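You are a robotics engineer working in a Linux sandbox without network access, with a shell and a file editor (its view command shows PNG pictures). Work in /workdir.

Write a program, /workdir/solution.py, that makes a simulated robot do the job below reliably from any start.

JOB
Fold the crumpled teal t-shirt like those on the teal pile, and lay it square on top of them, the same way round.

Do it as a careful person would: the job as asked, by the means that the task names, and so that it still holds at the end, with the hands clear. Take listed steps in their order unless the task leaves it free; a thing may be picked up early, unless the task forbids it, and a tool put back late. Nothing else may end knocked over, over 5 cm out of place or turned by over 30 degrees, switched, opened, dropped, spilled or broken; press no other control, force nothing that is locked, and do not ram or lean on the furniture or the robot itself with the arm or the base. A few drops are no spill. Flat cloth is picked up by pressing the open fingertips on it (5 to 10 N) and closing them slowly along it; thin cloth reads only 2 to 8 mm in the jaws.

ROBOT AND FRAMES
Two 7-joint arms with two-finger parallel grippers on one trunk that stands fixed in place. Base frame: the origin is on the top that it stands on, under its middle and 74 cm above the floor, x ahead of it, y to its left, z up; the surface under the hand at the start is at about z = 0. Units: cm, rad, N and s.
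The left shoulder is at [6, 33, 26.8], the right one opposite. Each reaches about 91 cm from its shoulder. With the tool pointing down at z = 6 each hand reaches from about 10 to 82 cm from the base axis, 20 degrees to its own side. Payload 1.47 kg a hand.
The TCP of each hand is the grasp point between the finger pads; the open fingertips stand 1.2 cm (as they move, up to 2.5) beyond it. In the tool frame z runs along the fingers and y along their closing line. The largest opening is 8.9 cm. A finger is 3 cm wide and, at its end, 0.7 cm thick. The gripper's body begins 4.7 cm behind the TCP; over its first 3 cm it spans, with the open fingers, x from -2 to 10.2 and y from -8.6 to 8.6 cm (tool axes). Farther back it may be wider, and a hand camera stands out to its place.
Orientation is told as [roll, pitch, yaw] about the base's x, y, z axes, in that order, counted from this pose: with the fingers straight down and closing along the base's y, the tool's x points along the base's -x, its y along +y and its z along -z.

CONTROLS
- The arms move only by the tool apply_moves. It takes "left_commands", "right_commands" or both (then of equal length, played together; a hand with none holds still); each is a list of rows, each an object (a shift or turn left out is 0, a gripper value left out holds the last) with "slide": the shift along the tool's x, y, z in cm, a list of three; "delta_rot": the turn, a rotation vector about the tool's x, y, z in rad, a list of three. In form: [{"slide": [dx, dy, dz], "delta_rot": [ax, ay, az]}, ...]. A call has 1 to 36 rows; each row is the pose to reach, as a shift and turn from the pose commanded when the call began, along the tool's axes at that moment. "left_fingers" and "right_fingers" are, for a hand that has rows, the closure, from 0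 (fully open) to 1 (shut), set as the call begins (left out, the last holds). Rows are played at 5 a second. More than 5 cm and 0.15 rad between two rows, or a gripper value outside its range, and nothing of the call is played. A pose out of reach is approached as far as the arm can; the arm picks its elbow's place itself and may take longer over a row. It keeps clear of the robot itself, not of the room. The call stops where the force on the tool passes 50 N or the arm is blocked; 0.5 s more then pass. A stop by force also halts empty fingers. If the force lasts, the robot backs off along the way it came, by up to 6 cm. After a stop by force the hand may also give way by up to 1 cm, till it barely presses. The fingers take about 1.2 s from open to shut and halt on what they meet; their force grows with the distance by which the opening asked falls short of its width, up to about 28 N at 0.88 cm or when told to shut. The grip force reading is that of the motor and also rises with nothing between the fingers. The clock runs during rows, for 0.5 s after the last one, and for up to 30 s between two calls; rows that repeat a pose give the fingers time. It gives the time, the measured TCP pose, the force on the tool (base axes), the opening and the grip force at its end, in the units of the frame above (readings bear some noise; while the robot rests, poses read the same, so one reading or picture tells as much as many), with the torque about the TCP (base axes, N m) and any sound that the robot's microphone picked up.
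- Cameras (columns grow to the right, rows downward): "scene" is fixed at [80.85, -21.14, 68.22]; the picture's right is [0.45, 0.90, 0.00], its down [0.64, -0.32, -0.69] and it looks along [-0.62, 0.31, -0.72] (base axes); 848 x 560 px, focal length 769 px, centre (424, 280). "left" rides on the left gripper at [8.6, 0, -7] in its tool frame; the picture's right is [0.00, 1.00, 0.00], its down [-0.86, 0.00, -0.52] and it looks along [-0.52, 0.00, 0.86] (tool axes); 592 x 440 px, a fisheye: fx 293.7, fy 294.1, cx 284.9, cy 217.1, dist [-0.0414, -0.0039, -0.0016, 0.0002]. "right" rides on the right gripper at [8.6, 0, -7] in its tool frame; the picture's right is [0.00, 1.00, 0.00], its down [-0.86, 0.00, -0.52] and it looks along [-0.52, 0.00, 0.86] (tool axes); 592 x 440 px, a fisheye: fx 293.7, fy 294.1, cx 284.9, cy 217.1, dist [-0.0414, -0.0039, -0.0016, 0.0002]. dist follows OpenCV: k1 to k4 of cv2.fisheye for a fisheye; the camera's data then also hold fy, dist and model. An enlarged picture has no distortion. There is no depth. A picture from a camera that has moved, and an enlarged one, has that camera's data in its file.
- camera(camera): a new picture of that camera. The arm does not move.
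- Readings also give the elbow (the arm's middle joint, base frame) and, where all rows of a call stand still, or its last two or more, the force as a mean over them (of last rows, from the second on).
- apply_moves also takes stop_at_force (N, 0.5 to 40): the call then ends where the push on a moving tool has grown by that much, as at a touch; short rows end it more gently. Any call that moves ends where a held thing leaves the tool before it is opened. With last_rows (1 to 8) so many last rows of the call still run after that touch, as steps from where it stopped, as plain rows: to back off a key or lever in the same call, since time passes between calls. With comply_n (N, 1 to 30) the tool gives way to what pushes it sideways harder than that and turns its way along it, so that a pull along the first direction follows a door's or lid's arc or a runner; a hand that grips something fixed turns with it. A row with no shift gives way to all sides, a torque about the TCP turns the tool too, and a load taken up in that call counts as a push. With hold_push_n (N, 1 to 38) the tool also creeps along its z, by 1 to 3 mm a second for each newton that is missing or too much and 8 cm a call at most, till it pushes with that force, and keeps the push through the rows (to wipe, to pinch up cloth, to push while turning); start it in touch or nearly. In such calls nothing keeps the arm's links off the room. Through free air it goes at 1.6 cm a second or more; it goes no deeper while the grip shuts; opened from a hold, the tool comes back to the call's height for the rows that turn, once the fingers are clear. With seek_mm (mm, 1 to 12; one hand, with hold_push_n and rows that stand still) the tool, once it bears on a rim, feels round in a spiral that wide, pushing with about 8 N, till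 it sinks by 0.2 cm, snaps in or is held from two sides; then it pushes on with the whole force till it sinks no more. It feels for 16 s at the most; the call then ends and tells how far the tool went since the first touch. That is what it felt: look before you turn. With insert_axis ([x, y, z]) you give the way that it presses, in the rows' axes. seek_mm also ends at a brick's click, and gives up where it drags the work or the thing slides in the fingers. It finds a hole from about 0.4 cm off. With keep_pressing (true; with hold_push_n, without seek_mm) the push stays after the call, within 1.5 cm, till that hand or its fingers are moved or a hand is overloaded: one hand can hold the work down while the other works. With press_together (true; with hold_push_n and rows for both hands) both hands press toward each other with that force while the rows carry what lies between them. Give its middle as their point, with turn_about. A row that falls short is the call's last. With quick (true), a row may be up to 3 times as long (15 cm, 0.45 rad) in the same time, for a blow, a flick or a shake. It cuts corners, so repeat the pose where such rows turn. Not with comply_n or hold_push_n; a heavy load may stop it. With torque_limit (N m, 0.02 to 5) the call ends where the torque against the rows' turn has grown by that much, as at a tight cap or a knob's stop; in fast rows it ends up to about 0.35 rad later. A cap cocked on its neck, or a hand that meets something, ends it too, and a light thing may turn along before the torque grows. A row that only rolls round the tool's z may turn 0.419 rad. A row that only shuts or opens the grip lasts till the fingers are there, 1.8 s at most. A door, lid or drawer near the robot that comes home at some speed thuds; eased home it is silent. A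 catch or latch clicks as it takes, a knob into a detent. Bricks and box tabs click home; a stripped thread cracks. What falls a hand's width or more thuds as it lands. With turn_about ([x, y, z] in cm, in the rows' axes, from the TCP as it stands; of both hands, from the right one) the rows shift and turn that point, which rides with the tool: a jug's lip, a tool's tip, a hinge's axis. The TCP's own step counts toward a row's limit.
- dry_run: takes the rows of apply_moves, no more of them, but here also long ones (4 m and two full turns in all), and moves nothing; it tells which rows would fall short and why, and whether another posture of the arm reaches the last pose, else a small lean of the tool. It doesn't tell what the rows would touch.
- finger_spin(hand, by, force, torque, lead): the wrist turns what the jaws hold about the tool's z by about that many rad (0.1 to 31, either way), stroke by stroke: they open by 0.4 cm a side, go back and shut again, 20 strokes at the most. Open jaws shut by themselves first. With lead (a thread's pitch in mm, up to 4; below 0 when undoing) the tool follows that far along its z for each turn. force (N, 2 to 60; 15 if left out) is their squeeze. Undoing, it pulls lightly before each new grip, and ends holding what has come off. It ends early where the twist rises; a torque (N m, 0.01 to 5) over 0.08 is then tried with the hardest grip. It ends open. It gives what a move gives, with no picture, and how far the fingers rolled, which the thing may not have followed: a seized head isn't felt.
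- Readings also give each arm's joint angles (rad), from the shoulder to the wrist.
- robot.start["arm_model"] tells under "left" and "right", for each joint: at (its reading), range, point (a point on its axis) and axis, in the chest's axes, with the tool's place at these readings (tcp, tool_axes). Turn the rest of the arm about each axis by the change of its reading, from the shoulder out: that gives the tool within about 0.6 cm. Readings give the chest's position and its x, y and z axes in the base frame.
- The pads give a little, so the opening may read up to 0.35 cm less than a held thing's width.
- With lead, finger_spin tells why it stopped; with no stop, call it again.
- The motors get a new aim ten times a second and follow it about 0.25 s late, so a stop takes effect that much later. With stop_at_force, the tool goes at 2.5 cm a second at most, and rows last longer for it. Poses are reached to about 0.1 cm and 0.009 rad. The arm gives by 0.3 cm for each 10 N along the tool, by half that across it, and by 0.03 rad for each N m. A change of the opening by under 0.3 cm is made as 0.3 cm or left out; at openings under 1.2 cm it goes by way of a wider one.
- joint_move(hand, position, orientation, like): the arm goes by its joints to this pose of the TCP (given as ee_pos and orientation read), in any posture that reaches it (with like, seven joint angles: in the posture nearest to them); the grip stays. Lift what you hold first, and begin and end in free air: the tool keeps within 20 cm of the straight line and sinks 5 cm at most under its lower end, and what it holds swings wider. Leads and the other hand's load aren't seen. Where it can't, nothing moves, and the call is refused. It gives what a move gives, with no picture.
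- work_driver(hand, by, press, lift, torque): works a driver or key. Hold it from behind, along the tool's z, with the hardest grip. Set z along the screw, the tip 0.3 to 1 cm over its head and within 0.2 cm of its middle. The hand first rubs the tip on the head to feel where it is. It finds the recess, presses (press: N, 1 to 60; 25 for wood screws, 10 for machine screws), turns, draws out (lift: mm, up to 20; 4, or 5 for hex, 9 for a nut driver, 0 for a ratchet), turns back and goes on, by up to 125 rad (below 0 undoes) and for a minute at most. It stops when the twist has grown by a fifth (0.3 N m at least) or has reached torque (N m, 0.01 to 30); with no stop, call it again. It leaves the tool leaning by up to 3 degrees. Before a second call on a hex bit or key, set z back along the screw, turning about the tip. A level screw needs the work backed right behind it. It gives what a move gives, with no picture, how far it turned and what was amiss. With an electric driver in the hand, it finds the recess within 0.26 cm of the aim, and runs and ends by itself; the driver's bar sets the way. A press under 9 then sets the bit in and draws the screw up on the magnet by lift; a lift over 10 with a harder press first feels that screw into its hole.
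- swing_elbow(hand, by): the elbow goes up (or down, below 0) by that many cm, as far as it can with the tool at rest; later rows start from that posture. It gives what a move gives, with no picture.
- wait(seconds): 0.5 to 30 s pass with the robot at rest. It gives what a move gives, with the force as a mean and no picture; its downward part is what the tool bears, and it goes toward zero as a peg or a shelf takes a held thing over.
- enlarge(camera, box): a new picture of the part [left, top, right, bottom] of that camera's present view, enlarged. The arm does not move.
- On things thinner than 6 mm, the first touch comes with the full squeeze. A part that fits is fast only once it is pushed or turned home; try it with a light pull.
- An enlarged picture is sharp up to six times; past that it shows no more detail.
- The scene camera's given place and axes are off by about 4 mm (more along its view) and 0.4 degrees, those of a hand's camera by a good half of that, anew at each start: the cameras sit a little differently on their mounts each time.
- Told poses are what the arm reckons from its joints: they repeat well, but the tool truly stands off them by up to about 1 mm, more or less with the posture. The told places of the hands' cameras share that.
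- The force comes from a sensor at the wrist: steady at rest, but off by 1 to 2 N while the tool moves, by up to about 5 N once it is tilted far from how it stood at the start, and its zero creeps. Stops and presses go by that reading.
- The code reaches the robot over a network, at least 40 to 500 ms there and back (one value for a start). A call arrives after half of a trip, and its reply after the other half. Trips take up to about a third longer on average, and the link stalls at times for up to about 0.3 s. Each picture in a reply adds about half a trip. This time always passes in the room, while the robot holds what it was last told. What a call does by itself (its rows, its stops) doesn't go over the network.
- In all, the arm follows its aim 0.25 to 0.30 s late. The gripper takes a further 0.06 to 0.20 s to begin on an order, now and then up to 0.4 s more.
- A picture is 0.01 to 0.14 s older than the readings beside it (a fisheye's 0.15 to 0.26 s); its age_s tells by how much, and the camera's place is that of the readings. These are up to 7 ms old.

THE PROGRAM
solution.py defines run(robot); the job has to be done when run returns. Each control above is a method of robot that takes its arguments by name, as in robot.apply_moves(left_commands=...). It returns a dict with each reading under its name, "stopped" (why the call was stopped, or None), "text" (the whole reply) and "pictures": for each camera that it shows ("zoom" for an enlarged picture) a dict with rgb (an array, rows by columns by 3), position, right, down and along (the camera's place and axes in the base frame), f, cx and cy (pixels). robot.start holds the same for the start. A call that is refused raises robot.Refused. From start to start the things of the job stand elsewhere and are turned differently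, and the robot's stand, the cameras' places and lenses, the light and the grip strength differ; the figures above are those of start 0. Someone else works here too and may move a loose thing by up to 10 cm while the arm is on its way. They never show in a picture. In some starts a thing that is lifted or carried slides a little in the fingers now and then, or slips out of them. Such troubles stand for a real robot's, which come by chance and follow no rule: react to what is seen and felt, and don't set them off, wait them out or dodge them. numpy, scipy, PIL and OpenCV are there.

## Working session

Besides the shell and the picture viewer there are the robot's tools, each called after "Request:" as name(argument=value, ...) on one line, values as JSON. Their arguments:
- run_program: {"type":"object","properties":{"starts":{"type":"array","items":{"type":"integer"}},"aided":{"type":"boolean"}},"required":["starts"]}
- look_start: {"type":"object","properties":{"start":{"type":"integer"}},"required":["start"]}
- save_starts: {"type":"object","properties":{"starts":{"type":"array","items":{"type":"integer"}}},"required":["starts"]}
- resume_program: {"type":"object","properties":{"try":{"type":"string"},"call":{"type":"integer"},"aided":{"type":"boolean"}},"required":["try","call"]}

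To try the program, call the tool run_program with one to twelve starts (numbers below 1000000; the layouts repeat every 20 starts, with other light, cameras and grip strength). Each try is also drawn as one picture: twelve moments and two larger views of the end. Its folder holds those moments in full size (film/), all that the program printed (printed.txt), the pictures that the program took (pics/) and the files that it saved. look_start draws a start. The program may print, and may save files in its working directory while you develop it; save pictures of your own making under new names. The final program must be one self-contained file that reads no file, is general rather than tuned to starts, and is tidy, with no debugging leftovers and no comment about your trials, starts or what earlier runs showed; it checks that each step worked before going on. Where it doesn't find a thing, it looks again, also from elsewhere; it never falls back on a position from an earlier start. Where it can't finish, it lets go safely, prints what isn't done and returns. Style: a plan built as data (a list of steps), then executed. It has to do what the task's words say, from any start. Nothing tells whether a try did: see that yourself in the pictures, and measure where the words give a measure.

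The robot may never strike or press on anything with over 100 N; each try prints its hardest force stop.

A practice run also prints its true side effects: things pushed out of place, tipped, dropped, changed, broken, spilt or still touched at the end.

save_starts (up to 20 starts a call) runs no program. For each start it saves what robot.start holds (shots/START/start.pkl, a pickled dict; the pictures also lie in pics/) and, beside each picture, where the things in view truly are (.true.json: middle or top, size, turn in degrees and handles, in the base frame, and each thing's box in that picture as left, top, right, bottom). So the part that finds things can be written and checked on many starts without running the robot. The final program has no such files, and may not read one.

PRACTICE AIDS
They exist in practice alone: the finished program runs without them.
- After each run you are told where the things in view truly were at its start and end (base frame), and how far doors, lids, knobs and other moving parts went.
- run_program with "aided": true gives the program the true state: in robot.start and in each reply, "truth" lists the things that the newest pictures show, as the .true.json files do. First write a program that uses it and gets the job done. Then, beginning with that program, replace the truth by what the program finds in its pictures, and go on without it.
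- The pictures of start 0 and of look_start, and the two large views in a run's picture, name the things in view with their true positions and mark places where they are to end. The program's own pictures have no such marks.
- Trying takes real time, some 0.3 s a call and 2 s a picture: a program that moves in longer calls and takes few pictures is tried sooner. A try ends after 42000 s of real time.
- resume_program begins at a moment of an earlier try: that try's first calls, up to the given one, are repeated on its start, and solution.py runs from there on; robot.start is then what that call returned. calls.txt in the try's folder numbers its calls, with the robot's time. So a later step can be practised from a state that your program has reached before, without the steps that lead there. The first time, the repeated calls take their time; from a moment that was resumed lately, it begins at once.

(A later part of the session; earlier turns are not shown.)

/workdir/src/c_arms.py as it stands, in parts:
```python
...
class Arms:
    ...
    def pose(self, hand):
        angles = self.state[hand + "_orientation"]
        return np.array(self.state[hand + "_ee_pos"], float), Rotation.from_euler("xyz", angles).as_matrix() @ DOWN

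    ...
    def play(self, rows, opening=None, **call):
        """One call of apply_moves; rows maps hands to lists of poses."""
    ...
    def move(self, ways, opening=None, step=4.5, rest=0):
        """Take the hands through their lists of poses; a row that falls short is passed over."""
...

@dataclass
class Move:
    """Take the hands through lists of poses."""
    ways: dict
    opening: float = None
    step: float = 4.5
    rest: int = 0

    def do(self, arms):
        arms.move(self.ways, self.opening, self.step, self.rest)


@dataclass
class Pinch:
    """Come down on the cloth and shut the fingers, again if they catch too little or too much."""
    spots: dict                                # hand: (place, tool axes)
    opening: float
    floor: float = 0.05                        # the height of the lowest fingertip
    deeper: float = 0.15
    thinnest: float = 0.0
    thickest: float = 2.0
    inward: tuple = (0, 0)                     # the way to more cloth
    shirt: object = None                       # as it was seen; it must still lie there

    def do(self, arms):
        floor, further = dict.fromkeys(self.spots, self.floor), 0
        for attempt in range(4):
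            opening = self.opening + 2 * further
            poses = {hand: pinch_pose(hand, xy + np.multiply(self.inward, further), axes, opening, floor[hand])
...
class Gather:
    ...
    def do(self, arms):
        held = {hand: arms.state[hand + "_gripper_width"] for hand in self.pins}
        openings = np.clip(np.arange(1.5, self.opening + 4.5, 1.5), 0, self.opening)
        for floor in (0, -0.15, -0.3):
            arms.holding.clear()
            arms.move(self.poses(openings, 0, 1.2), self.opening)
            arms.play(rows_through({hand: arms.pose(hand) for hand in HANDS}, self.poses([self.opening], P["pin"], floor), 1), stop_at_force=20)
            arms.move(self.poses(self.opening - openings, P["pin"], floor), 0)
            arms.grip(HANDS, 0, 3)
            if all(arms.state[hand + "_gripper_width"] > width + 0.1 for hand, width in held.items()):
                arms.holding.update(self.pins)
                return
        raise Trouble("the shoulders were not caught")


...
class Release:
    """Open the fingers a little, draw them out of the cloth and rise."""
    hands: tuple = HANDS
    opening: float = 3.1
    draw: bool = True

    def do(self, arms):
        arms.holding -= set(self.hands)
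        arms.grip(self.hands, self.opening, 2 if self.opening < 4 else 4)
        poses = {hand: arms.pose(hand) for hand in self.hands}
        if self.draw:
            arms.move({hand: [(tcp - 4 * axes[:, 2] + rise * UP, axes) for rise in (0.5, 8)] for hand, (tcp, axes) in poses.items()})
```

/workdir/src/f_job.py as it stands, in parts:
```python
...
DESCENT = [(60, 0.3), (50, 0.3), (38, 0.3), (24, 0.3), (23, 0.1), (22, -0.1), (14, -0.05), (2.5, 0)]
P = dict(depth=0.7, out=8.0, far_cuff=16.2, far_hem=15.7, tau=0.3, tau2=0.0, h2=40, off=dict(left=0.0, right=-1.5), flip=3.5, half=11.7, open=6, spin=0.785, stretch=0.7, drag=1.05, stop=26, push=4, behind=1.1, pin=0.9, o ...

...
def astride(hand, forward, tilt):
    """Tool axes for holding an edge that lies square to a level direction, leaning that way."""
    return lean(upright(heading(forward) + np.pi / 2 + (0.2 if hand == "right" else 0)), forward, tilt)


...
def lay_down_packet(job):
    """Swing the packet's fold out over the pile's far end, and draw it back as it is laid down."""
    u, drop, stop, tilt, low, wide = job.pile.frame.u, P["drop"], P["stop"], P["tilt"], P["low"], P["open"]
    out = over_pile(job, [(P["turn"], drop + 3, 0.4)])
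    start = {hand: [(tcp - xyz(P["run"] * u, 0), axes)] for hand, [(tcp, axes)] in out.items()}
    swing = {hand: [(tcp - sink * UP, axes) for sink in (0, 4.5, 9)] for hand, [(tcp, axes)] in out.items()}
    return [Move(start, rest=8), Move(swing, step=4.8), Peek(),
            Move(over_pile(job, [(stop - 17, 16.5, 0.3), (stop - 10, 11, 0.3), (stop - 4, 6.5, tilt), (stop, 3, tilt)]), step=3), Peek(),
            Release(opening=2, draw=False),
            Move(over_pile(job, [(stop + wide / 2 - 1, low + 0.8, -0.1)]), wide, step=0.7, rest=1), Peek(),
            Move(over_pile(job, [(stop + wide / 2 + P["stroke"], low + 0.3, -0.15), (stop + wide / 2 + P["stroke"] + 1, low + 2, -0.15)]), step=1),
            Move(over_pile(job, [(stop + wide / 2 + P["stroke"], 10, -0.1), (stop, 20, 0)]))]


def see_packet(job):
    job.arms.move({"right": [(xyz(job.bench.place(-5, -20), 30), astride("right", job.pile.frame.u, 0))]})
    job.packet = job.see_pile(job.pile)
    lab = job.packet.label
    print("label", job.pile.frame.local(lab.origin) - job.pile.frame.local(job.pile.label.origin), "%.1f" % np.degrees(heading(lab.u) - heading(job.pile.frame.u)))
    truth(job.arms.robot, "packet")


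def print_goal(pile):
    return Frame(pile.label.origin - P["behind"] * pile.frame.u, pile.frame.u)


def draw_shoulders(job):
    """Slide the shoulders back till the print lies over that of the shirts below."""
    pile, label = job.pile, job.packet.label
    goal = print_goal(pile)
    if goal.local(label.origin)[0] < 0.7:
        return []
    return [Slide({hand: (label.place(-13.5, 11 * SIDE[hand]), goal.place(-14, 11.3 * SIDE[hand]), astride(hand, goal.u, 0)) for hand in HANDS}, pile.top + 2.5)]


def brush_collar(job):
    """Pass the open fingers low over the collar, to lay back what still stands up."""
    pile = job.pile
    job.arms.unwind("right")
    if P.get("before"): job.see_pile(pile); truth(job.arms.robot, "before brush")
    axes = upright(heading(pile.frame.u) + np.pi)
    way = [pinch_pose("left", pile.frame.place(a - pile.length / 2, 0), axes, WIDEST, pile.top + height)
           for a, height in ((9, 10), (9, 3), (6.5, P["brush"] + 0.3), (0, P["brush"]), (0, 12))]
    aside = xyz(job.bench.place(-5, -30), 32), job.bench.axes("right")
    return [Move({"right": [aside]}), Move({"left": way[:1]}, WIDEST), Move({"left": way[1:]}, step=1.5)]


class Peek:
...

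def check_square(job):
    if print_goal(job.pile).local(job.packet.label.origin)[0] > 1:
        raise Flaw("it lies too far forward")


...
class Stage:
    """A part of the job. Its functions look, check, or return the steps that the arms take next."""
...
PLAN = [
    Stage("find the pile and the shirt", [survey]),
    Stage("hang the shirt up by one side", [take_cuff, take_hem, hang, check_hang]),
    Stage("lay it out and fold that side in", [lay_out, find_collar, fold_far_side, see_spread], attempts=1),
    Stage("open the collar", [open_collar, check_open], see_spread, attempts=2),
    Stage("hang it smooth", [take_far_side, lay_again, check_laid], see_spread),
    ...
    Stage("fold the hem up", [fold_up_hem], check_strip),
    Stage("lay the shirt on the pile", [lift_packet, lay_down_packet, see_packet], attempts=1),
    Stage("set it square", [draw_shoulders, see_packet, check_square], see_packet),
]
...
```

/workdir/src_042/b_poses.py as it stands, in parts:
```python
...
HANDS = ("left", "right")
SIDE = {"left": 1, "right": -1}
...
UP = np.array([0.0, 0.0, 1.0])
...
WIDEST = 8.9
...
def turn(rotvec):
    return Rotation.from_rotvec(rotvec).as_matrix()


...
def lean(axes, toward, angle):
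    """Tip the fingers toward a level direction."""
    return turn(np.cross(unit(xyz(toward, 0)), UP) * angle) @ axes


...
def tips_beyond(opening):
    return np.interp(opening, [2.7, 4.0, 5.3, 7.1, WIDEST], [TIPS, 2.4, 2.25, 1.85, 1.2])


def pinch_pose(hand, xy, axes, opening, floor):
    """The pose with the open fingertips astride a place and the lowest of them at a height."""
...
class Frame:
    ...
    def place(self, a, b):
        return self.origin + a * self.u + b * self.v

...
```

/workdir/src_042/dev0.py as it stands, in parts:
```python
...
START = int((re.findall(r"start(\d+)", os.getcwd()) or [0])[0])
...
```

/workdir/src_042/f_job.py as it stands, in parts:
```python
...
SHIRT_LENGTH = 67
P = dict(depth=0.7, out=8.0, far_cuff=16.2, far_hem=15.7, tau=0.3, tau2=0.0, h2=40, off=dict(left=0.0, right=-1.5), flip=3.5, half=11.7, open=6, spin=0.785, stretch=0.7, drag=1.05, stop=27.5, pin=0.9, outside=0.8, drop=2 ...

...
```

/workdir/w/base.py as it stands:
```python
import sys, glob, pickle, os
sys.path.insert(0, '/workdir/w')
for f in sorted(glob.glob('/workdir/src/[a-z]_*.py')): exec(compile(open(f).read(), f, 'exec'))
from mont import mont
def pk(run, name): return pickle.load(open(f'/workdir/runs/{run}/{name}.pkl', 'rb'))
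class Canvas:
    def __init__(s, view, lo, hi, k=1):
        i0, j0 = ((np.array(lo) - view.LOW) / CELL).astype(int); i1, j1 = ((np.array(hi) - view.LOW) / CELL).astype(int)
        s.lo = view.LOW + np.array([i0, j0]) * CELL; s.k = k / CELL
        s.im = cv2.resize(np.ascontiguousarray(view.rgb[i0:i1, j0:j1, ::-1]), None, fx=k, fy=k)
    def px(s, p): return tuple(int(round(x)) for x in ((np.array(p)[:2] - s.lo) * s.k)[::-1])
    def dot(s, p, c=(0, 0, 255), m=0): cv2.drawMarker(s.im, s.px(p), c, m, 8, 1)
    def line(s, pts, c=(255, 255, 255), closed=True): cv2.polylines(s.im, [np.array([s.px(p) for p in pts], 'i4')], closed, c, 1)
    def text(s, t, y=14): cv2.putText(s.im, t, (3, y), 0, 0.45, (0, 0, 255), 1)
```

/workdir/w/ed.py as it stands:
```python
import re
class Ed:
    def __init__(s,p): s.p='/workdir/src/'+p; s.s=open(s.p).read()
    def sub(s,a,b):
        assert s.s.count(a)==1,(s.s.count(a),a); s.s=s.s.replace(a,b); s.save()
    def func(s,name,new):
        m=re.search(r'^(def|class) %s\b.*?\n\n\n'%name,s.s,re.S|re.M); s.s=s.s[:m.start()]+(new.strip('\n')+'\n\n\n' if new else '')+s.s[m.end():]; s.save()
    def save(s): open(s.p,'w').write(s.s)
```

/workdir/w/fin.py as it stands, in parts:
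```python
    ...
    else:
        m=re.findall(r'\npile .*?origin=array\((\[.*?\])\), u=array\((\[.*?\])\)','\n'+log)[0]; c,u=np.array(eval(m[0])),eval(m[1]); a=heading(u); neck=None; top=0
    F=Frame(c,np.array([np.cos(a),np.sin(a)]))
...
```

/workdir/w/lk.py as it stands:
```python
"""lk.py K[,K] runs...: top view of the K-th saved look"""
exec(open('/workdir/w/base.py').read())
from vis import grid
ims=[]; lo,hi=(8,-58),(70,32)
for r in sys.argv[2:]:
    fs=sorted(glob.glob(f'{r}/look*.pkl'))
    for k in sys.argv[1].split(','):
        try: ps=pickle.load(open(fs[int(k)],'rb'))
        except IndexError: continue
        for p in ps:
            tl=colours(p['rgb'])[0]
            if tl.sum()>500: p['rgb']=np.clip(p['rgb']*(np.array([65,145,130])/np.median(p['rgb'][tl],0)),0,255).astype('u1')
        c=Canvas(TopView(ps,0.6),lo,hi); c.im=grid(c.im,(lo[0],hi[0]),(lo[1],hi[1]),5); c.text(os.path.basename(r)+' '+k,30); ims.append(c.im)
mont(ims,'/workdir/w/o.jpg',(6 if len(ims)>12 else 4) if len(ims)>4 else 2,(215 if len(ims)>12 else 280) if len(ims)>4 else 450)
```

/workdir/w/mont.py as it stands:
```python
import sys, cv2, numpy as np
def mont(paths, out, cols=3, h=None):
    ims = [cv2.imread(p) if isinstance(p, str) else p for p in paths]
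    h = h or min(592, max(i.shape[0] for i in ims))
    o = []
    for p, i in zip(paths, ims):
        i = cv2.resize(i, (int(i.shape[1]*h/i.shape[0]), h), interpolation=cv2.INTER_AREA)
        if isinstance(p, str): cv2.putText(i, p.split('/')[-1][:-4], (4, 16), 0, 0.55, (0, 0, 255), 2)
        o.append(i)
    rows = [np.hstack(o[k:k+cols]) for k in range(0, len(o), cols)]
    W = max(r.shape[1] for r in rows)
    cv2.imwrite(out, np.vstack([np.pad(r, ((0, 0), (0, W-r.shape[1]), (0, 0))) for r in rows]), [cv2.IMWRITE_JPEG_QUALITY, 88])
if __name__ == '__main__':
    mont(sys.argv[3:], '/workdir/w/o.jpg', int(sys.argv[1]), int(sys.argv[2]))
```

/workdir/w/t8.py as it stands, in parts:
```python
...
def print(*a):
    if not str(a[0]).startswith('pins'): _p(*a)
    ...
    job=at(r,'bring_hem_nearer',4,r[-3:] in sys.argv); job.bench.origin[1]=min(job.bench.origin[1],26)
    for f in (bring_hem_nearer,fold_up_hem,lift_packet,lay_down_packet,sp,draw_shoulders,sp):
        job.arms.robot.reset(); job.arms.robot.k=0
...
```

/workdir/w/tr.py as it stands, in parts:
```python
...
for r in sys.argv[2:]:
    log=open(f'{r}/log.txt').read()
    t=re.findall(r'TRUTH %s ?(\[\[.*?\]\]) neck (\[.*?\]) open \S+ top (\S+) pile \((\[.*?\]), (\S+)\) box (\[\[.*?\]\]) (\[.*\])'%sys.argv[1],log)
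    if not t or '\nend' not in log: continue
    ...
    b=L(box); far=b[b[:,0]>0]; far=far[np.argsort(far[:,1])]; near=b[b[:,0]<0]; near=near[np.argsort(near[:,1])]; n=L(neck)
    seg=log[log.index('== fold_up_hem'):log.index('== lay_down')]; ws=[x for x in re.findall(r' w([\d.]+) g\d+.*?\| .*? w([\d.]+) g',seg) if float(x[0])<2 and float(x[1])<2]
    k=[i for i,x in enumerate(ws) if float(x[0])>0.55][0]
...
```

View /workdir/w/o.jpg

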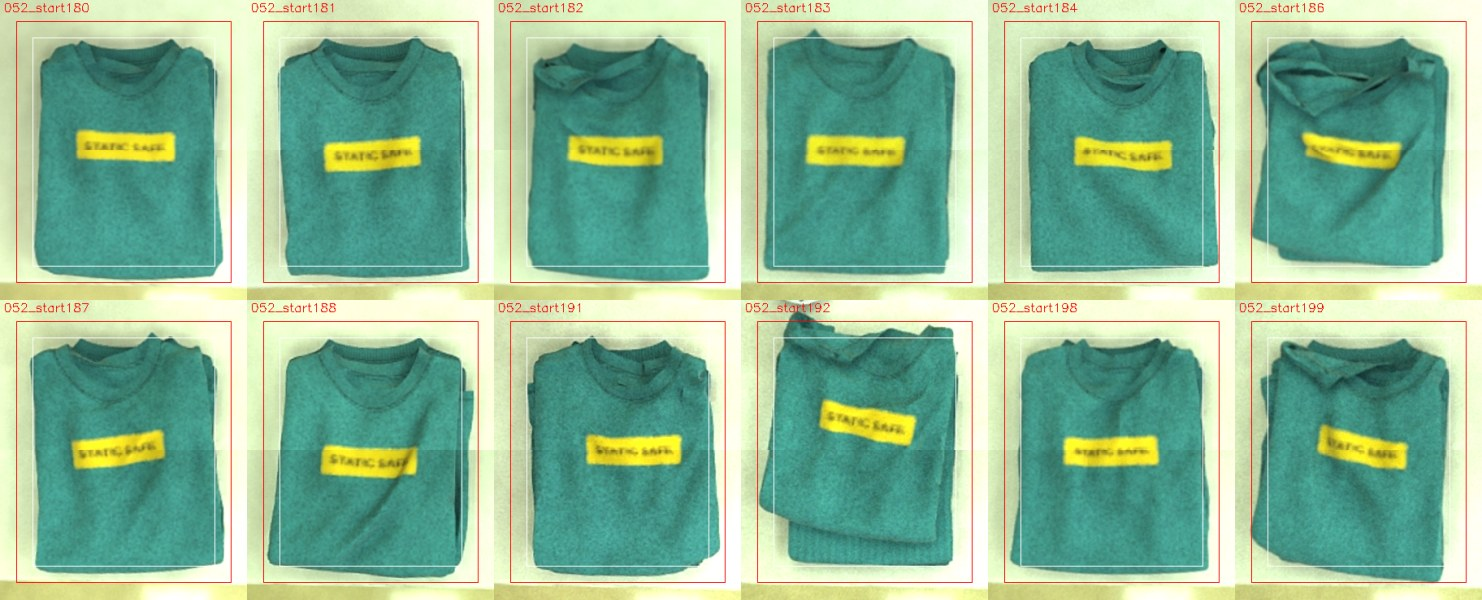

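```bash
cd /workdir; cat > w/pk.py <<'E'
"""pk.py runs: per peek from fold_up_hem on: far R/L of the box (u,v), relative to the pile"""
import re,sys,numpy as np
for r in sys.argv[1:]:
    log=open(f'{r}/log.txt').read()
    if '== lay_down' not in log: continue
    c=np.array(eval(re.findall(r'pile \((\[.*?\])',log)[-1]))[:2]; o=r[-3:]
    seg=log[log.index('== lay_down'):]
    for m in re.finditer(r'TRUTH (peek|packet) (\[\[.*?\]\]) neck (\[.*?\]) .*? box (\[\[.*?\]\])',seg):
        own,n,b=[np.array(eval(x))[...,:2]-c for x in m.groups()[1:]]; far=b[np.argsort(b[:,0])[2:]]; far=far[np.argsort(far[:,1])]
        o+=' | f %.0f,%.0f v%.1f h %.0f,%.0f n %.1f'%(*far[:,0],far[:,1].mean(),*own[:2,0],n[0])
    print(o)
E
python3 w/pk.py runs/052*; grep -A3 "== lay_down" runs/052_start180/log.txt | grep "^#" | cut -c1-250
```

```text
180 | f 26,27 v-0.5 h 16,19 n 19.8 | f 19,19 v0.3 h -9,-9 n -7.0 | f 19,19 v0.3 h -11,-11 n -12.9 | f 18,18 v0.3 h -12,-11 n -13.4 | f 18,18 v0.3 h -12,-11 n -13.4
181 | f 26,26 v2.0 h 18,19 n 20.8 | f 20,19 v1.8 h -10,-8 n -6.6 | f 20,19 v1.8 h -12,-10 n -7.6 | f 20,18 v1.9 h -12,-10 n -12.7 | f 19,19 v1.1 h -13,-10 n -13.7
182 | f 24,26 v-0.6 h 16,19 n 21.5 | f 18,20 v0.5 h -10,-8 n -5.6 | f 18,20 v0.4 h -12,-8 n -5.8 | f 18,19 v0.4 h -13,-8 n -14.0 | f 18,19 v0.4 h -13,-8 n -14.0
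183 | f 25,26 v-1.5 h 15,19 n 21.2 | f 19,19 v-0.7 h -11,-9 n -6.5 | f 19,19 v-0.6 h -11,-12 n -8.2 | f 18,19 v-0.7 h -11,-12 n -15.0 | f 18,19 v-0.8 h -11,-12 n -15.3
184 | f 21,21 v1.6 h 9,13 n 14.2 | f 19,16 v2.3 h -10,-5 n -5.8 | f 19,17 v2.3 h -12,-5 n -6.0 | f 19,17 v2.3 h -12,-5 n -11.2 | f 18,16 v1.8 h -12,-5 n -12.3
186 | f 24,24 v-3.5 h 13,17 n 22.8 | f 14,18 v-2.7 h -13,-11 n -4.8 | f 14,18 v-2.7 h -15,-12 n -4.7 | f 14,18 v-2.7 h -16,-13 n -8.6 | f 14,18 v-2.7 h -16,-13 n -8.6
187 | f 26,26 v0.2 h 17,19 n 22.2 | f 19,18 v1.2 h -10,-9 n -6.0 | f 19,18 v1.2 h -12,-11 n -8.1 | f 18,17 v1.2 h -13,-11 n -14.3 | f 18,17 v1.2 h -13,-11 n -14.3
188 | f 23,24 v-1.3 h 14,17 n 18.1 | f 17,19 v-0.9 h -11,-7 n -7.2 | f 17,19 v-0.9 h -13,-7 n -13.4 | f 17,19 v-1.0 h -13,-7 n -13.4 | f 17,19 v-0.9 h -13,-7 n -13.4 | f 17,19 v-0.9 h -13,-7 n -13.4 | f 17,19 v-0.9 h -13,-7 n -13.4
191 | f 26,24 v2.6 h 18,18 n 22.1 | f 18,15 v2.1 h -9,-10 n -5.1 | f 18,15 v1.9 h -12,-12 n -5.7 | f 18,15 v1.8 h -12,-12 n -14.2 | f 18,15 v1.8 h -12,-12 n -14.2
192 | f 26,26 v1.0 h 18,19 n 20.8 | f 18,19 v1.4 h -10,-9 n -6.7 | f 16,17 v0.9 h -13,-13 n -10.1 | f 9,14 v-2.7 h -20,-17 n -19.3 | f 9,14 v-2.7 h -20,-17 n -19.3
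198 | f 21,22 v-0.9 h 11,13 n 15.3 | f 17,18 v0.2 h -10,-10 n -6.5 | f 17,18 v0.1 h -12,-11 n -6.6 | f 17,18 v0.1 h -13,-10 n -14.8 | f 17,18 v0.1 h -13,-10 n -14.8
199 | f 24,27 v-2.1 h 14,19 n 21.5 | f 14,20 v-0.9 h -12,-8 n -5.2 | f 14,20 v-0.9 h -13,-9 n -4.7 | f 14,20 v-0.9 h -13,-9 n -13.3 | f 14,20 v-0.9 h -13,-9 n -13.3
#115 t=198 apply 56.5,57.0,36.5 o-0.40,0.00,1.57 F0.8,-0.7,-0.9 w0.84 g25 j0.2,-0.0,-0.7,1.8,0.2,1.0,-2.2 e10,36,56 | 55.3,32.5,34.4 o-1.49,-0.57,2.06 F0.4,2.7,-5.7 w0.81 g23 j1.7,1.2,-1.3,1.4,0.3,-0.2,3.0 e8,-5,35
#116 t=200 apply 66.0,57.1,27.5 o-0.40,0.00,1.57 F0.6,-0.7,-1.1 w0.84 g24 j0.1,0.4,-0.6,1.6,0.5,0.9,-2.3 e21,35,52 | 64.8,32.4,25.4 o-1.49,-0.57,2.06 F0.5,3.0,-5.7 w0.81 g23 j1.3,1.6,-1.3,0.9,0.8,-0.1,2.8 e18,-6,26
```

```bash
cd /workdir; cat > w/hp.py <<'E'
"""hp.py STEP STEP2 runs: the closings between two steps"""
import re,sys
for r in sys.argv[3:]:
    log=open(f'{r}/log.txt').read()
    if '== '+sys.argv[1] not in log: continue
    seg=log[log.index('== '+sys.argv[1]):]; seg=seg[:seg.find('== '+sys.argv[2])]; o=r[-3:]; last=(9,9)
    for m in re.finditer(r'F\S+,(\S+) w([\d.]+) g\d+.*?\| .*?F\S+,(\S+) w([\d.]+) g',seg):
        f1,a,f2,b=map(float,m.groups())
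        if (a<1.3<last[0]) or (b<1.3<last[1]): o+=' | %.2f %.2f F%.0f,%.0f'%(a,b,f1,f2)
        last=a,b
    print(o,'end',*last)
E
python3 w/hp.py fold_up_hem lay_down runs/052*; python3 w/lk.py -1 runs/052*
```

```text
180 | 0.31 0.31 F4,5 | 0.92 0.95 F6,7 end 0.84 0.81
181 | 0.33 0.33 F4,4 | 2.53 0.84 F3,6 | 0.97 0.44 F5,6 end 0.84 0.4
182 | 0.23 0.23 F4,4 | 0.76 0.97 F6,6 end 0.71 0.76
183 | 0.33 0.36 F5,6 | 0.81 1.04 F6,11 end 0.72 0.85
184 | 0.30 0.30 F2,4 | 0.96 0.81 F8,7 end 0.89 0.7
186 | 0.44 0.44 F5,5 | 0.88 1.23 F9,8 end 0.79 1.08
187 | 0.23 0.23 F3,6 | 0.79 0.79 F5,9 end 0.68 0.72
188 | 0.24 0.33 F2,5 | 0.68 0.84 F4,8 end 0.59 0.73
191 | 0.28 0.25 F6,5 | 0.93 0.84 F6,5 end 0.87 0.71
192 | 0.37 0.37 F8,7 | 0.92 0.95 F6,9 end 0.85 0.85
198 | 0.31 0.27 F6,6 | 0.85 0.88 F7,6 end 0.82 0.75
199 | 0.28 0.28 F4,6 | 0.80 1.01 F7,8 end 0.73 0.84
```

View /workdir/w/o.jpg

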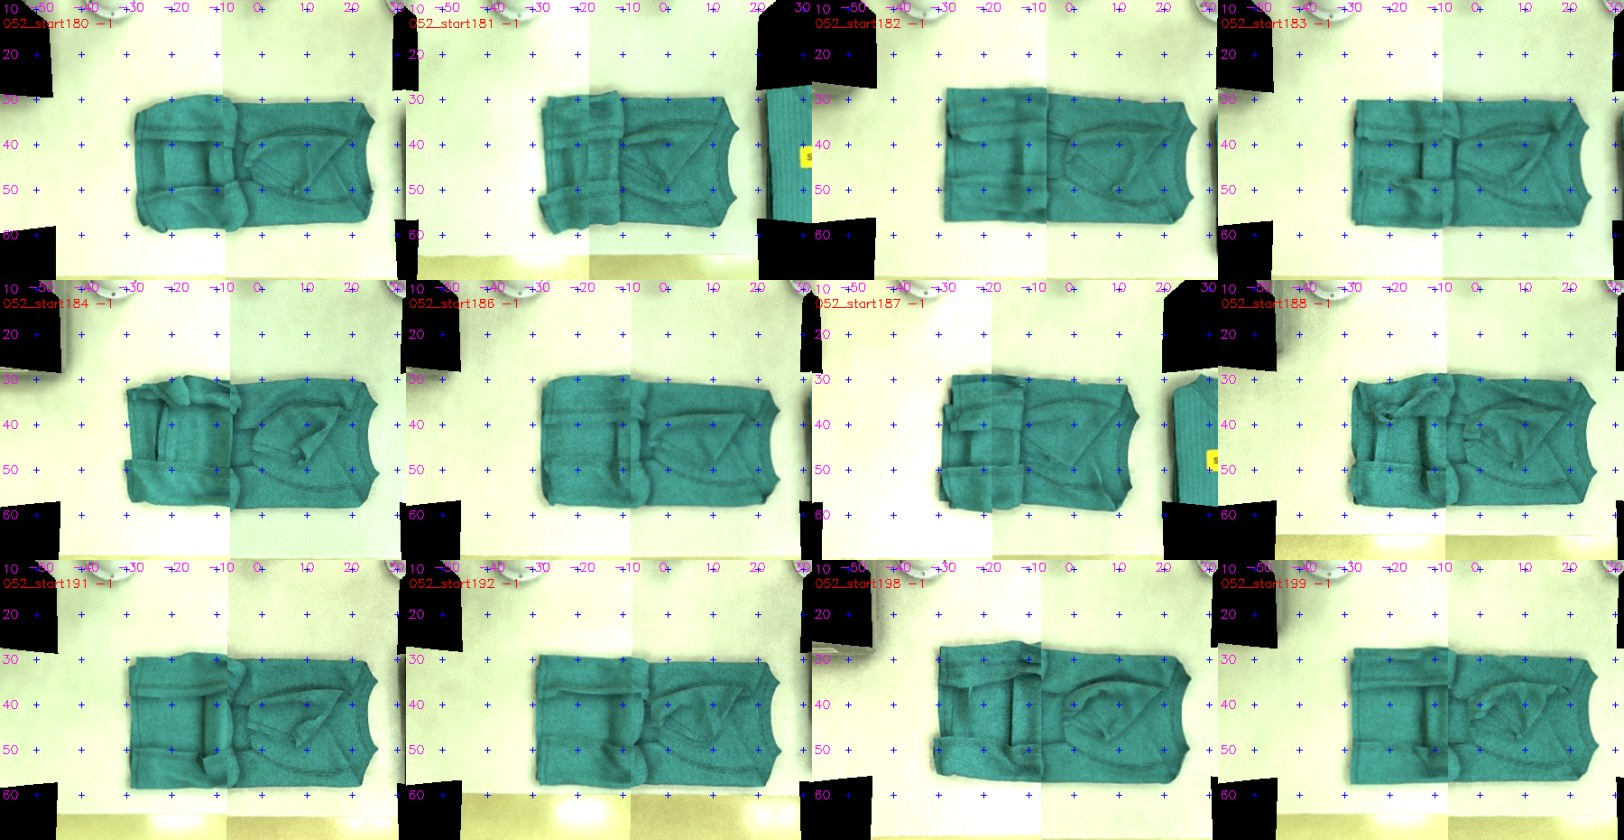

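```bash
cd /workdir; cat > w/pk2.py <<'E'
"""pk2.py runs: after hem carry and after gather: hem corners (far, near) and fold (far, near) relative to the pins"""
import re,sys,numpy as np
for r in sys.argv[1:]:
    log=open(f'{r}/log.txt').read()
    if '== lay_down' not in log: continue
    seg=log[log.index('== fold_up_hem'):log.index('== lay_down')]; o=r[-3:]
    pins=[eval(x) for x in re.findall(r'array\((\[.*?\])\)',re.search(r'\npins.*',seg)[0])]; y=(pins[0][1]+pins[1][1])/2
    for m in re.finditer(r'TRUTH (peek) (\[\[.*?\]\]) neck (\[.*?\]) .*? box (\[\[.*?\]\])',seg):
        own,n,b=[np.array(eval(x)) for x in m.groups()[1:]]; f=b[np.argsort(b[:,1])[:2]]; f=f[np.argsort(-f[:,0])]
        o+=' | hem R %.1f z%.1f L %.1f z%.1f fold R %.1f L %.1f neck %.1f'%(own[0,1]-y,own[0,2],own[1,1]-y,own[1,2],*(f[:,1]-y),n[1]-y)
    print(o)
E
python3 w/pk2.py runs/052*; ls runs/052_start199/pics | grep png | tail -14 | tr '\n' ' '; grep -A12 "== fold_up_hem" runs/052_start199/log.txt | tail -5 | cut -c1-250;  grep -A7 "== lift_packet" runs/052_start199/log.txt | cut -c1-250
```

```text
180 | hem R 1.1 z3.6 L -0.4 z3.3 fold R -24.5 L -25.0 neck 8.0 | hem R 0.3 z4.0 L -0.3 z3.2 fold R -24.6 L -25.0 neck 2.1
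181 | hem R -1.1 z2.6 L 1.5 z2.0 fold R -25.8 L -26.1 neck 8.2 | hem R -0.6 z2.9 L 0.2 z2.2 fold R -26.6 L -26.4 neck 3.3
182 | hem R 2.0 z3.2 L 0.6 z0.8 fold R -26.4 L -25.6 neck 8.5 | hem R -0.0 z5.1 L -0.6 z1.9 fold R -25.4 L -26.8 neck 2.7
183 | hem R 3.6 z1.1 L -0.1 z3.8 fold R -25.2 L -24.4 neck 8.4 | hem R 1.3 z3.6 L 0.6 z3.9 fold R -25.5 L -24.8 neck 3.0
184 | hem R 1.9 z4.1 L -2.8 z1.2 fold R -25.2 L -25.5 neck 7.5 | hem R 0.6 z3.8 L -2.0 z1.0 fold R -25.9 L -22.9 neck 2.4
186 | hem R -0.3 z5.0 L -0.4 z3.6 fold R -22.8 L -23.1 neck 8.8 | hem R -1.1 z5.9 L -1.3 z4.0 fold R -20.4 L -24.0 neck 3.6
187 | hem R 0.5 z3.7 L 0.8 z2.2 fold R -25.7 L -25.6 neck 7.7 | hem R -0.9 z4.5 L 0.0 z2.3 fold R -24.5 L -26.1 neck 3.1
188 | hem R 3.4 z4.0 L -0.6 z1.6 fold R -24.9 L -25.1 neck 8.0 | hem R 1.6 z4.7 L -1.4 z1.1 fold R -25.0 L -25.2 neck 3.6
191 | hem R 1.5 z2.7 L 1.2 z2.7 fold R -24.7 L -23.5 neck 8.2 | hem R 0.3 z3.1 L 0.1 z4.0 fold R -25.5 L -21.3 neck 3.2
192 | hem R 4.1 z1.3 L 2.3 z2.0 fold R -24.5 L -25.7 neck 7.8 | hem R 0.9 z3.9 L 0.1 z3.3 fold R -25.6 L -26.4 neck 2.5
198 | hem R 0.5 z3.4 L 0.3 z2.6 fold R -24.7 L -24.2 neck 8.7 | hem R -0.4 z4.3 L -0.4 z1.9 fold R -25.0 L -24.3 neck 2.3
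199 | hem R 1.8 z3.2 L 1.2 z1.0 fold R -23.7 L -25.2 neck 8.6 | hem R -1.0 z5.2 L -0.1 z1.3 fold R -20.6 L -26.2 neck 2.7
119_right.png 121_left.png 123_left.png 129_left.png 130_right.png 135_left.png 141_left.png 146_left.png 148_left.png 152_left.png 157_left.png 160_left.png 163_left.png 165_left.png #109 t=177 apply 29.8,-27.5,2.8 o-0.10,-0.00,-3.12 F-0.3,1.0,4.3 w0.28 g28 j-1.4,-1.2,2.1,1.1,0.9,1.3,0.8 e6,4,35 | 55.4,-28.2,2.9 o-0.10,0.02,-2.92 F-1.4,1.0,6.5 w0.28 g28 j0.3,0.4,-0.2,2.1,0.3,0.6,-0.4 e22,-30,52
#110 t=183 apply 31.5,15.5,3.5 o0.00,0.00,-3.13 F0.1,0.4,3.8 w0.28 g28 j-0.6,-0.3,1.3,2.8,0.6,0.5,0.2 e3,25,55 | 54.6,16.0,3.6 o-0.01,-0.00,-2.92 F-0.9,0.2,3.2 w0.24 g28 j0.8,1.0,-0.1,1.1,0.1,1.1,0.5 e25,-13,38
   TRUTH peek [[50.6, 17.5, 3.2], [34.3, 16.9, 1.0], [44.4, 9.9, 1.9], [37.3, 12.2, 0.5]] neck [41.2, 24.3, 0.2] open 0.29 top 5.3 pile ([42.0, 49.9, 2.9], 91.0) box [[27.9, -9.5, 2.0], [56.5, -8.0, 1.1], [54.9, 23.4, 0.9], [30.0, 24.0, 0.4]] [42.7, 
   TRUTH  [[50.6, 17.5, 3.2], [34.3, 16.9, 1.0], [44.4, 9.9, 1.9], [37.3, 12.2, 0.5]] neck [41.2, 24.3, 0.2] open 0.29 top 5.3 pile ([42.0, 49.9, 2.9], 91.0) box [[27.9, -9.5, 2.0], [56.5, -8.0, 1.1], [54.9, 23.4, 0.9], [30.0, 24.0, 0.4]] [42.7, 5.4,
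== lift_packet
== lift_packet
pins {'left': array([31.34, 15.51]), 'right': array([54.74, 15.89])} seams {'left': array([31.2, 24. ]), 'right': array([54.62, 23.41])} jaw 8.9
#112 t=185 apply 31.2,20.0,2.4 o0.01,0.00,-3.13 F0.0,0.1,0.7 w8.89 g1 j-0.6,-0.3,1.2,2.9,0.6,0.4,0.0 e4,26,56 | 54.5,20.1,2.3 o0.01,0.10,-2.93 F-0.7,-0.6,1.3 w8.89 g0 j0.9,1.1,-0.1,0.9,0.0,1.0,0.6 e24,-11,35
#113 t=186 apply 31.4,20.1,1.8 o0.10,0.00,-3.12 F0.5,0.2,4.4 w8.96 g1 j-0.5,-0.2,1.1,2.9,0.7,0.4,-0.1 e6,27,56 | 54.5,20.5,2.1 o0.09,0.18,-2.93 F-1.3,-0.7,3.4 w8.93 g1 j1.0,1.1,-0.2,0.9,-0.0,1.0,0.7 e23,-10,35
#114 t=189 apply 31.4,16.0,3.2 o0.11,0.00,-3.13 F0.9,-1.5,7.2 w0.8 g23 j-0.5,-0.2,1.2,2.8,0.7,0.4,-0.0 e4,27,56 | 54.3,16.4,3.5 o0.10,0.18,-2.93 F-0.6,-1.7,7.6 w1.01 g25 j1.0,0.9,-0.2,1.2,-0.1,0.9,0.7 e22,-11,40
#115 t=190 apply 31.4,16.0,3.2 o0.11,0.00,-3.13 F1.0,-1.5,7.5 w0.8 g23 j-0.5,-0.2,1.2,2.8,0.7,0.4,-0.0 e4,27,56 | 54.3,16.4,3.5 o0.11,0.19,-2.92 F-0.9,-1.3,7.6 w1.01 g26 j1.0,0.9,-0.2,1.2,-0.1,0.9,0.7 e22,-11,40
   TRUTH peek [[51.7, 14.7, 5.2], [34.8, 15.6, 1.3], [44.9, 10.4, 2.0], [37.9, 12.3, 0.4]] neck [40.5, 18.4, 1.7] open 0.24 top 5.3 pile ([42.0, 49.9, 2.9], 91.0) box [[30.9, 19.0, 0.3], [30.4, -10.5, 1.9], [59.1, -4.9, 1.1], [57.9, 16.7, 1.8]] [43.6
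#117 t=196 apply 41.8,58.4,39.5 o-0.19,-0.01,1.57 F-0.6,-1.5,-0.8 w0.73 g21 j-0.3,-0.3,-0.3,1.9,0.0,1.4,-2.2 e3,33,56 | 41.4,34.0,38.6 o-0.54,-0.36,1.82 F-0.6,-0.9,-0.8 w0.84 g23 j1.3,0.6,-0.4,1.0,0.0,0.9,2.5 e13,-13,48
```

```bash
cd /workdir; for s in 199 186 191 180; do ls runs/052_start$s/pics/*_left.png | tail -9 | head -2; done > w/fs; python3 w/mont.py 4 340 $(cat w/fs)
```

```text
(no output)
```

View /workdir/w/o.jpg

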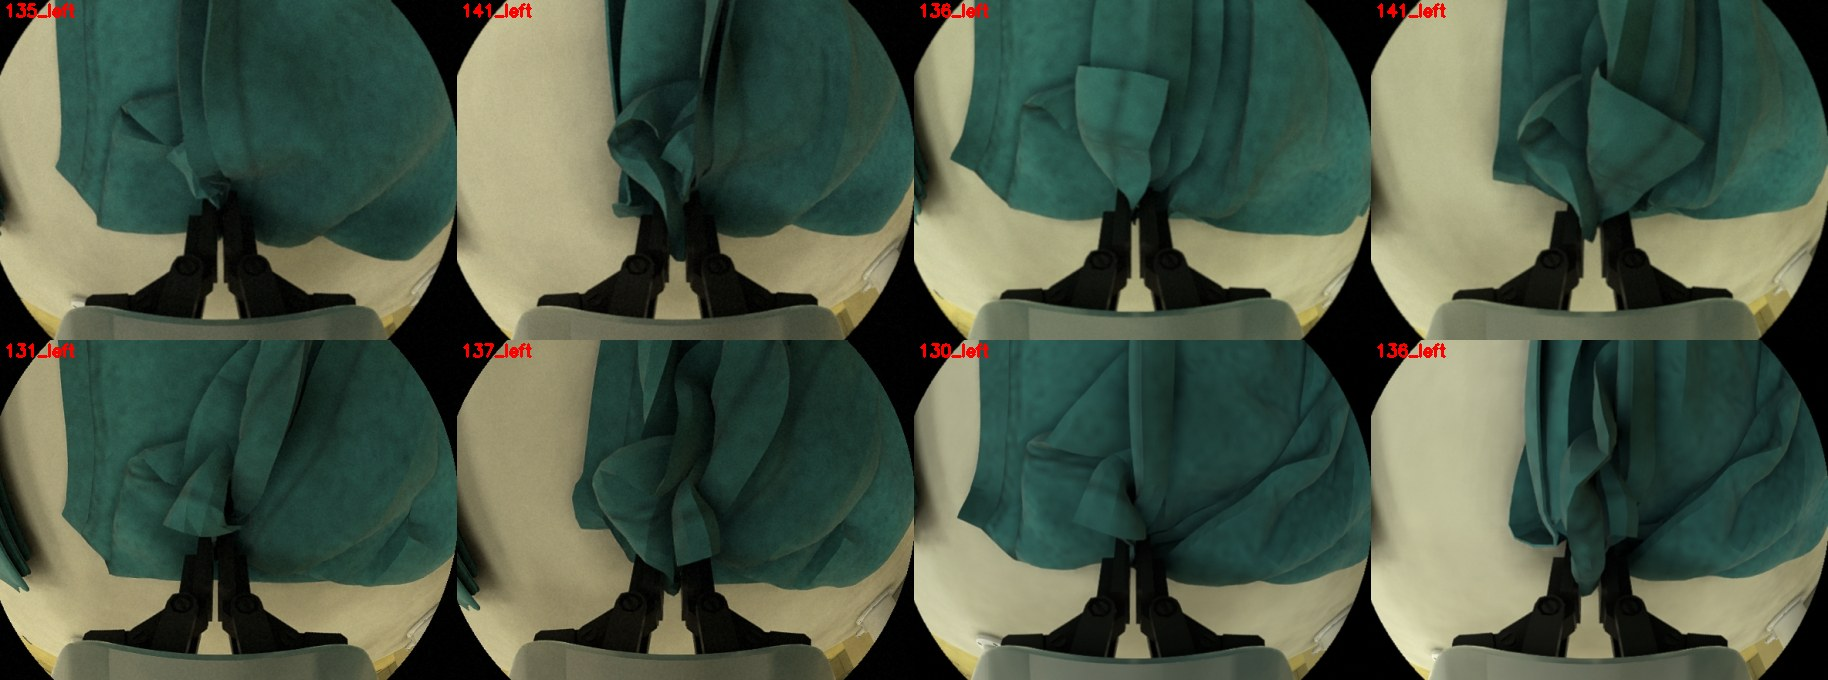

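```bash
cd /workdir; cat > w/x.py <<'E'
from ed import Ed
import re
e=Ed('c_arms.py')
e.sub('''            arms.move(self.poses(openings, 0, 1.2), self.opening)
''','''            for opening in np.linspace(0, self.opening, 5)[1:]:
                arms.move(self.poses([opening], -1.6, P["pin"]), opening)
''')
e.sub('''@dataclass
class Slide:''','''@dataclass
class Smooth:
    """One finger of each hand pins the cloth while the other opens away from it, just clear of what lies flat."""
    pins: dict                                 # hand: (place, tool axes)
    ahead: np.ndarray
    height: float                              # just above the cloth
    clear: float                               # how much higher than the pinning finger the other one ends

    def do(self, arms):
        opening, tilt = 1.3, 0.15
        poses = {hand: pinch_pose(hand, place, lean(axes, self.ahead, tilt), opening, self.height) for hand, (place, axes) in self.pins.items()}
        arms.move({hand: [(tcp + rise * UP, axes) for rise in (6, 5, 0)] for hand, (tcp, axes) in poses.items()}, opening, step=2)
        arms.play({hand: [arms.pose(hand)] * 12 for hand in poses}, hold_push_n=P["push"])
        for wider, clear in zip((3.3, 5.3, 7.1, WIDEST), np.linspace(0.4, self.clear, 4)):
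            ways = {}
            for hand in poses:
                tcp, axes = arms.pose(hand)
                side = np.sign(axes[:2, 1] @ self.ahead)
                pin = tcp + axes @ [0, -side * opening / 2, tips_beyond(opening)]
                axes = axes @ turn([side * (tilt - clear / wider), 0, 0])
                ways[hand] = [(pin - axes @ [0, -side * wider / 2, tips_beyond(wider)], axes)]
            opening, tilt = wider, clear / wider
            arms.move(ways, opening)
        arms.move({hand: [(arms.pose(hand)[0] + 8 * UP, arms.pose(hand)[1])] for hand in poses}, step=3)


@dataclass
class Slide:''')
e=Ed('f_job.py')
i=e.s.index('            Release(opening=2, draw=False),'); j=e.s.index('def see_packet')
e.s=e.s[:i]+'''            Release(opening=4.5), Peek()]


def smooth_shoulders(job):
    """Stroke out flat what the fingers had gathered."""
    pile, steps = job.pile, []
    frame = pile.frame
    for a, b, clear in P["sweeps"]:
        pins = {hand: (frame.place(pile.length / 2 - P["stop"] + a, SIDE[hand] * b), astride(hand, frame.u, 0)) for hand in HANDS}
        steps += [Smooth(pins, -frame.u, pile.top + 2.8, clear), Peek()]
    return steps


'''+e.s[j:]
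e.sub('''u, drop, stop, tilt, low, wide = job.pile.frame.u, P["drop"], P["stop"], P["tilt"], P["low"], P["open"]''','''u, drop, stop, tilt = job.pile.frame.u, P["drop"], P["stop"], P["tilt"]''')
e.sub('stop=26,','stop=27, sweeps=[(5.5, 11, 0.4), (0, 10, 0.1)],')
e.sub('drop=28,','drop=27,'); e.sub('turn=-2,','turn=-1,')
for f in ('draw_shoulders','brush_collar','check_square','print_goal'): e.func(f,'')
e.sub('''[lift_packet, lay_down_packet, see_packet], attempts=1),
    Stage("set it square", [draw_shoulders, see_packet, check_square], see_packet),''','''[lift_packet, lay_down_packet], attempts=1),
    Stage("smooth its shoulders", [smooth_shoulders, see_packet]),''')
e=Ed('c_arms.py')
e.sub('''    draw: bool = True
''','')
e.sub('''        if self.draw:
            arms.move({hand: [(tcp - 4''','''        arms.move({hand: [(tcp - 4''')
E
(cd w; python3 x.py); cat > w/v.py <<'E'
def vary():
    P["push"] = 5
    if START % 2: P["deep"] = 9.2; P["stop"] = 28
def resume2(job):
    PLAN[:] = [Stage("x", [check_strip])] + PLAN[8:]; job.width = 28; job.flat = None; P["scene"] = True; P["deep"] = 10.2; P["stop"] = 27
E
sh mk.sh; sed -i 's/lay_down_packet,sp,draw_shoulders,sp/lay_down_packet,smooth_shoulders/' w/t8.py; python3 w/t8.py 2>&1 | grep "lift_\|smooth\|rror\|hands" | cut -c1-150 | head -30; grep -B6 "== fold_up_hem" runs/052_start199/log.txt | cut -c1-50
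```

```text
140 [47. 45.] lift_pack gap 12.5 cam hand res 0.0 | l j2 0.1 j4 2.9 j6 0.3 j7 -1.2..1.1 | r j2 0.5 j4 1.3 j6 0.8 j7 0.4..2.4
140 [47. 45.] smooth_sh gap 14.3 cam hand res 0.0 | l j2 1.4 j4 2.5 j6 1.7 j7 -1.3..-1.2 | r j2 0.7 j4 1.3 j6 0.6 j7 2.0..2.6
141 [42. 35.] lift_pack gap 11.7 hand fore res 0.0 | l j2 -0.4 j4 2.7 j6 0.3 j7 -0.9..1.1 | r j2 0.4 j4 1.6 j6 0.7 j7 0.3..2.4
141 [42. 35.] smooth_sh gap 11.4 cam hand res 0.0 | l j2 1.5 j4 2.8 j6 1.8 j7 -1.1..-0.9 | r j2 0.5 j4 1.6 j6 0.9 j7 2.3..2.6
144 [47. 50.] lift_pack gap 12.7 cam cam res 0.0 | l j2 -0.6 j4 2.9 j6 0.3 j7 -2.2..0.5 | r j2 0.5 j4 1.3 j6 0.8 j7 0.5..2.5
144 [47. 50.] smooth_sh gap 16.3 cam hand res 0.0 | l j2 -0.3 j4 2.5 j6 0.6 j7 -2.5..-2.1 | r j2 0.8 j4 1.3 j6 0.6 j7 1.5..2.5
147 [47. 35.] lift_pack gap 12.3 hand fore res 0.0 | l j2 -0.3 j4 2.7 j6 0.3 j7 -1.0..1.1 | r j2 0.4 j4 1.6 j6 0.7 j7 0.3..2.3
147 [47. 35.] smooth_sh gap 11.4 cam hand res 0.0 | l j2 1.3 j4 2.7 j6 1.6 j7 -1.1..-1.0 | r j2 0.5 j4 1.5 j6 1.0 j7 2.2..2.5
148 [42. 50.] lift_pack gap 12.6 cam hand res 0.0 | l j2 0.1 j4 2.9 j6 0.3 j7 -1.3..1.1 | r j2 0.5 j4 1.3 j6 0.8 j7 0.5..2.6
148 [42. 50.] smooth_sh gap 15.1 cam hand res 0.0 | l j2 1.5 j4 2.5 j6 1.8 j7 -1.5..-1.3 | r j2 0.8 j4 1.3 j6 0.6 j7 2.0..2.6
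132 [37. 45.] lift_pack gap 12.3 cam hand res 0.0 | l j2 0.2 j4 2.9 j6 0.3 j7 -1.1..1.2 | r j2 0.5 j4 1.3 j6 0.8 j7 0.5..2.6
132 [37. 45.] smooth_sh gap 12.6 cam hand res 0.0 | l j2 1.4 j4 2.7 j6 1.8 j7 -1.5..-1.3 | r j2 0.7 j4 1.3 j6 0.9 j7 2.4..2.7
#93 t=150 apply 29.0,-9.5,4.8 o-0.00,-0.00,1.58 F-
#94 t=151 apply 28.9,-9.4,16.8 o-0.00,-0.00,1.58 F
== check_strip
#95 t=154 apply 41.7,21.5,38.0 o0.00,0.35,1.57 F0.
flat Frame(origin=array([56.32, 26.  ]), u=array([
   TRUTH  [[49.5, -27.8, 1.3], [34.5, -27.7, 1.1],
== fold_up_hem
```

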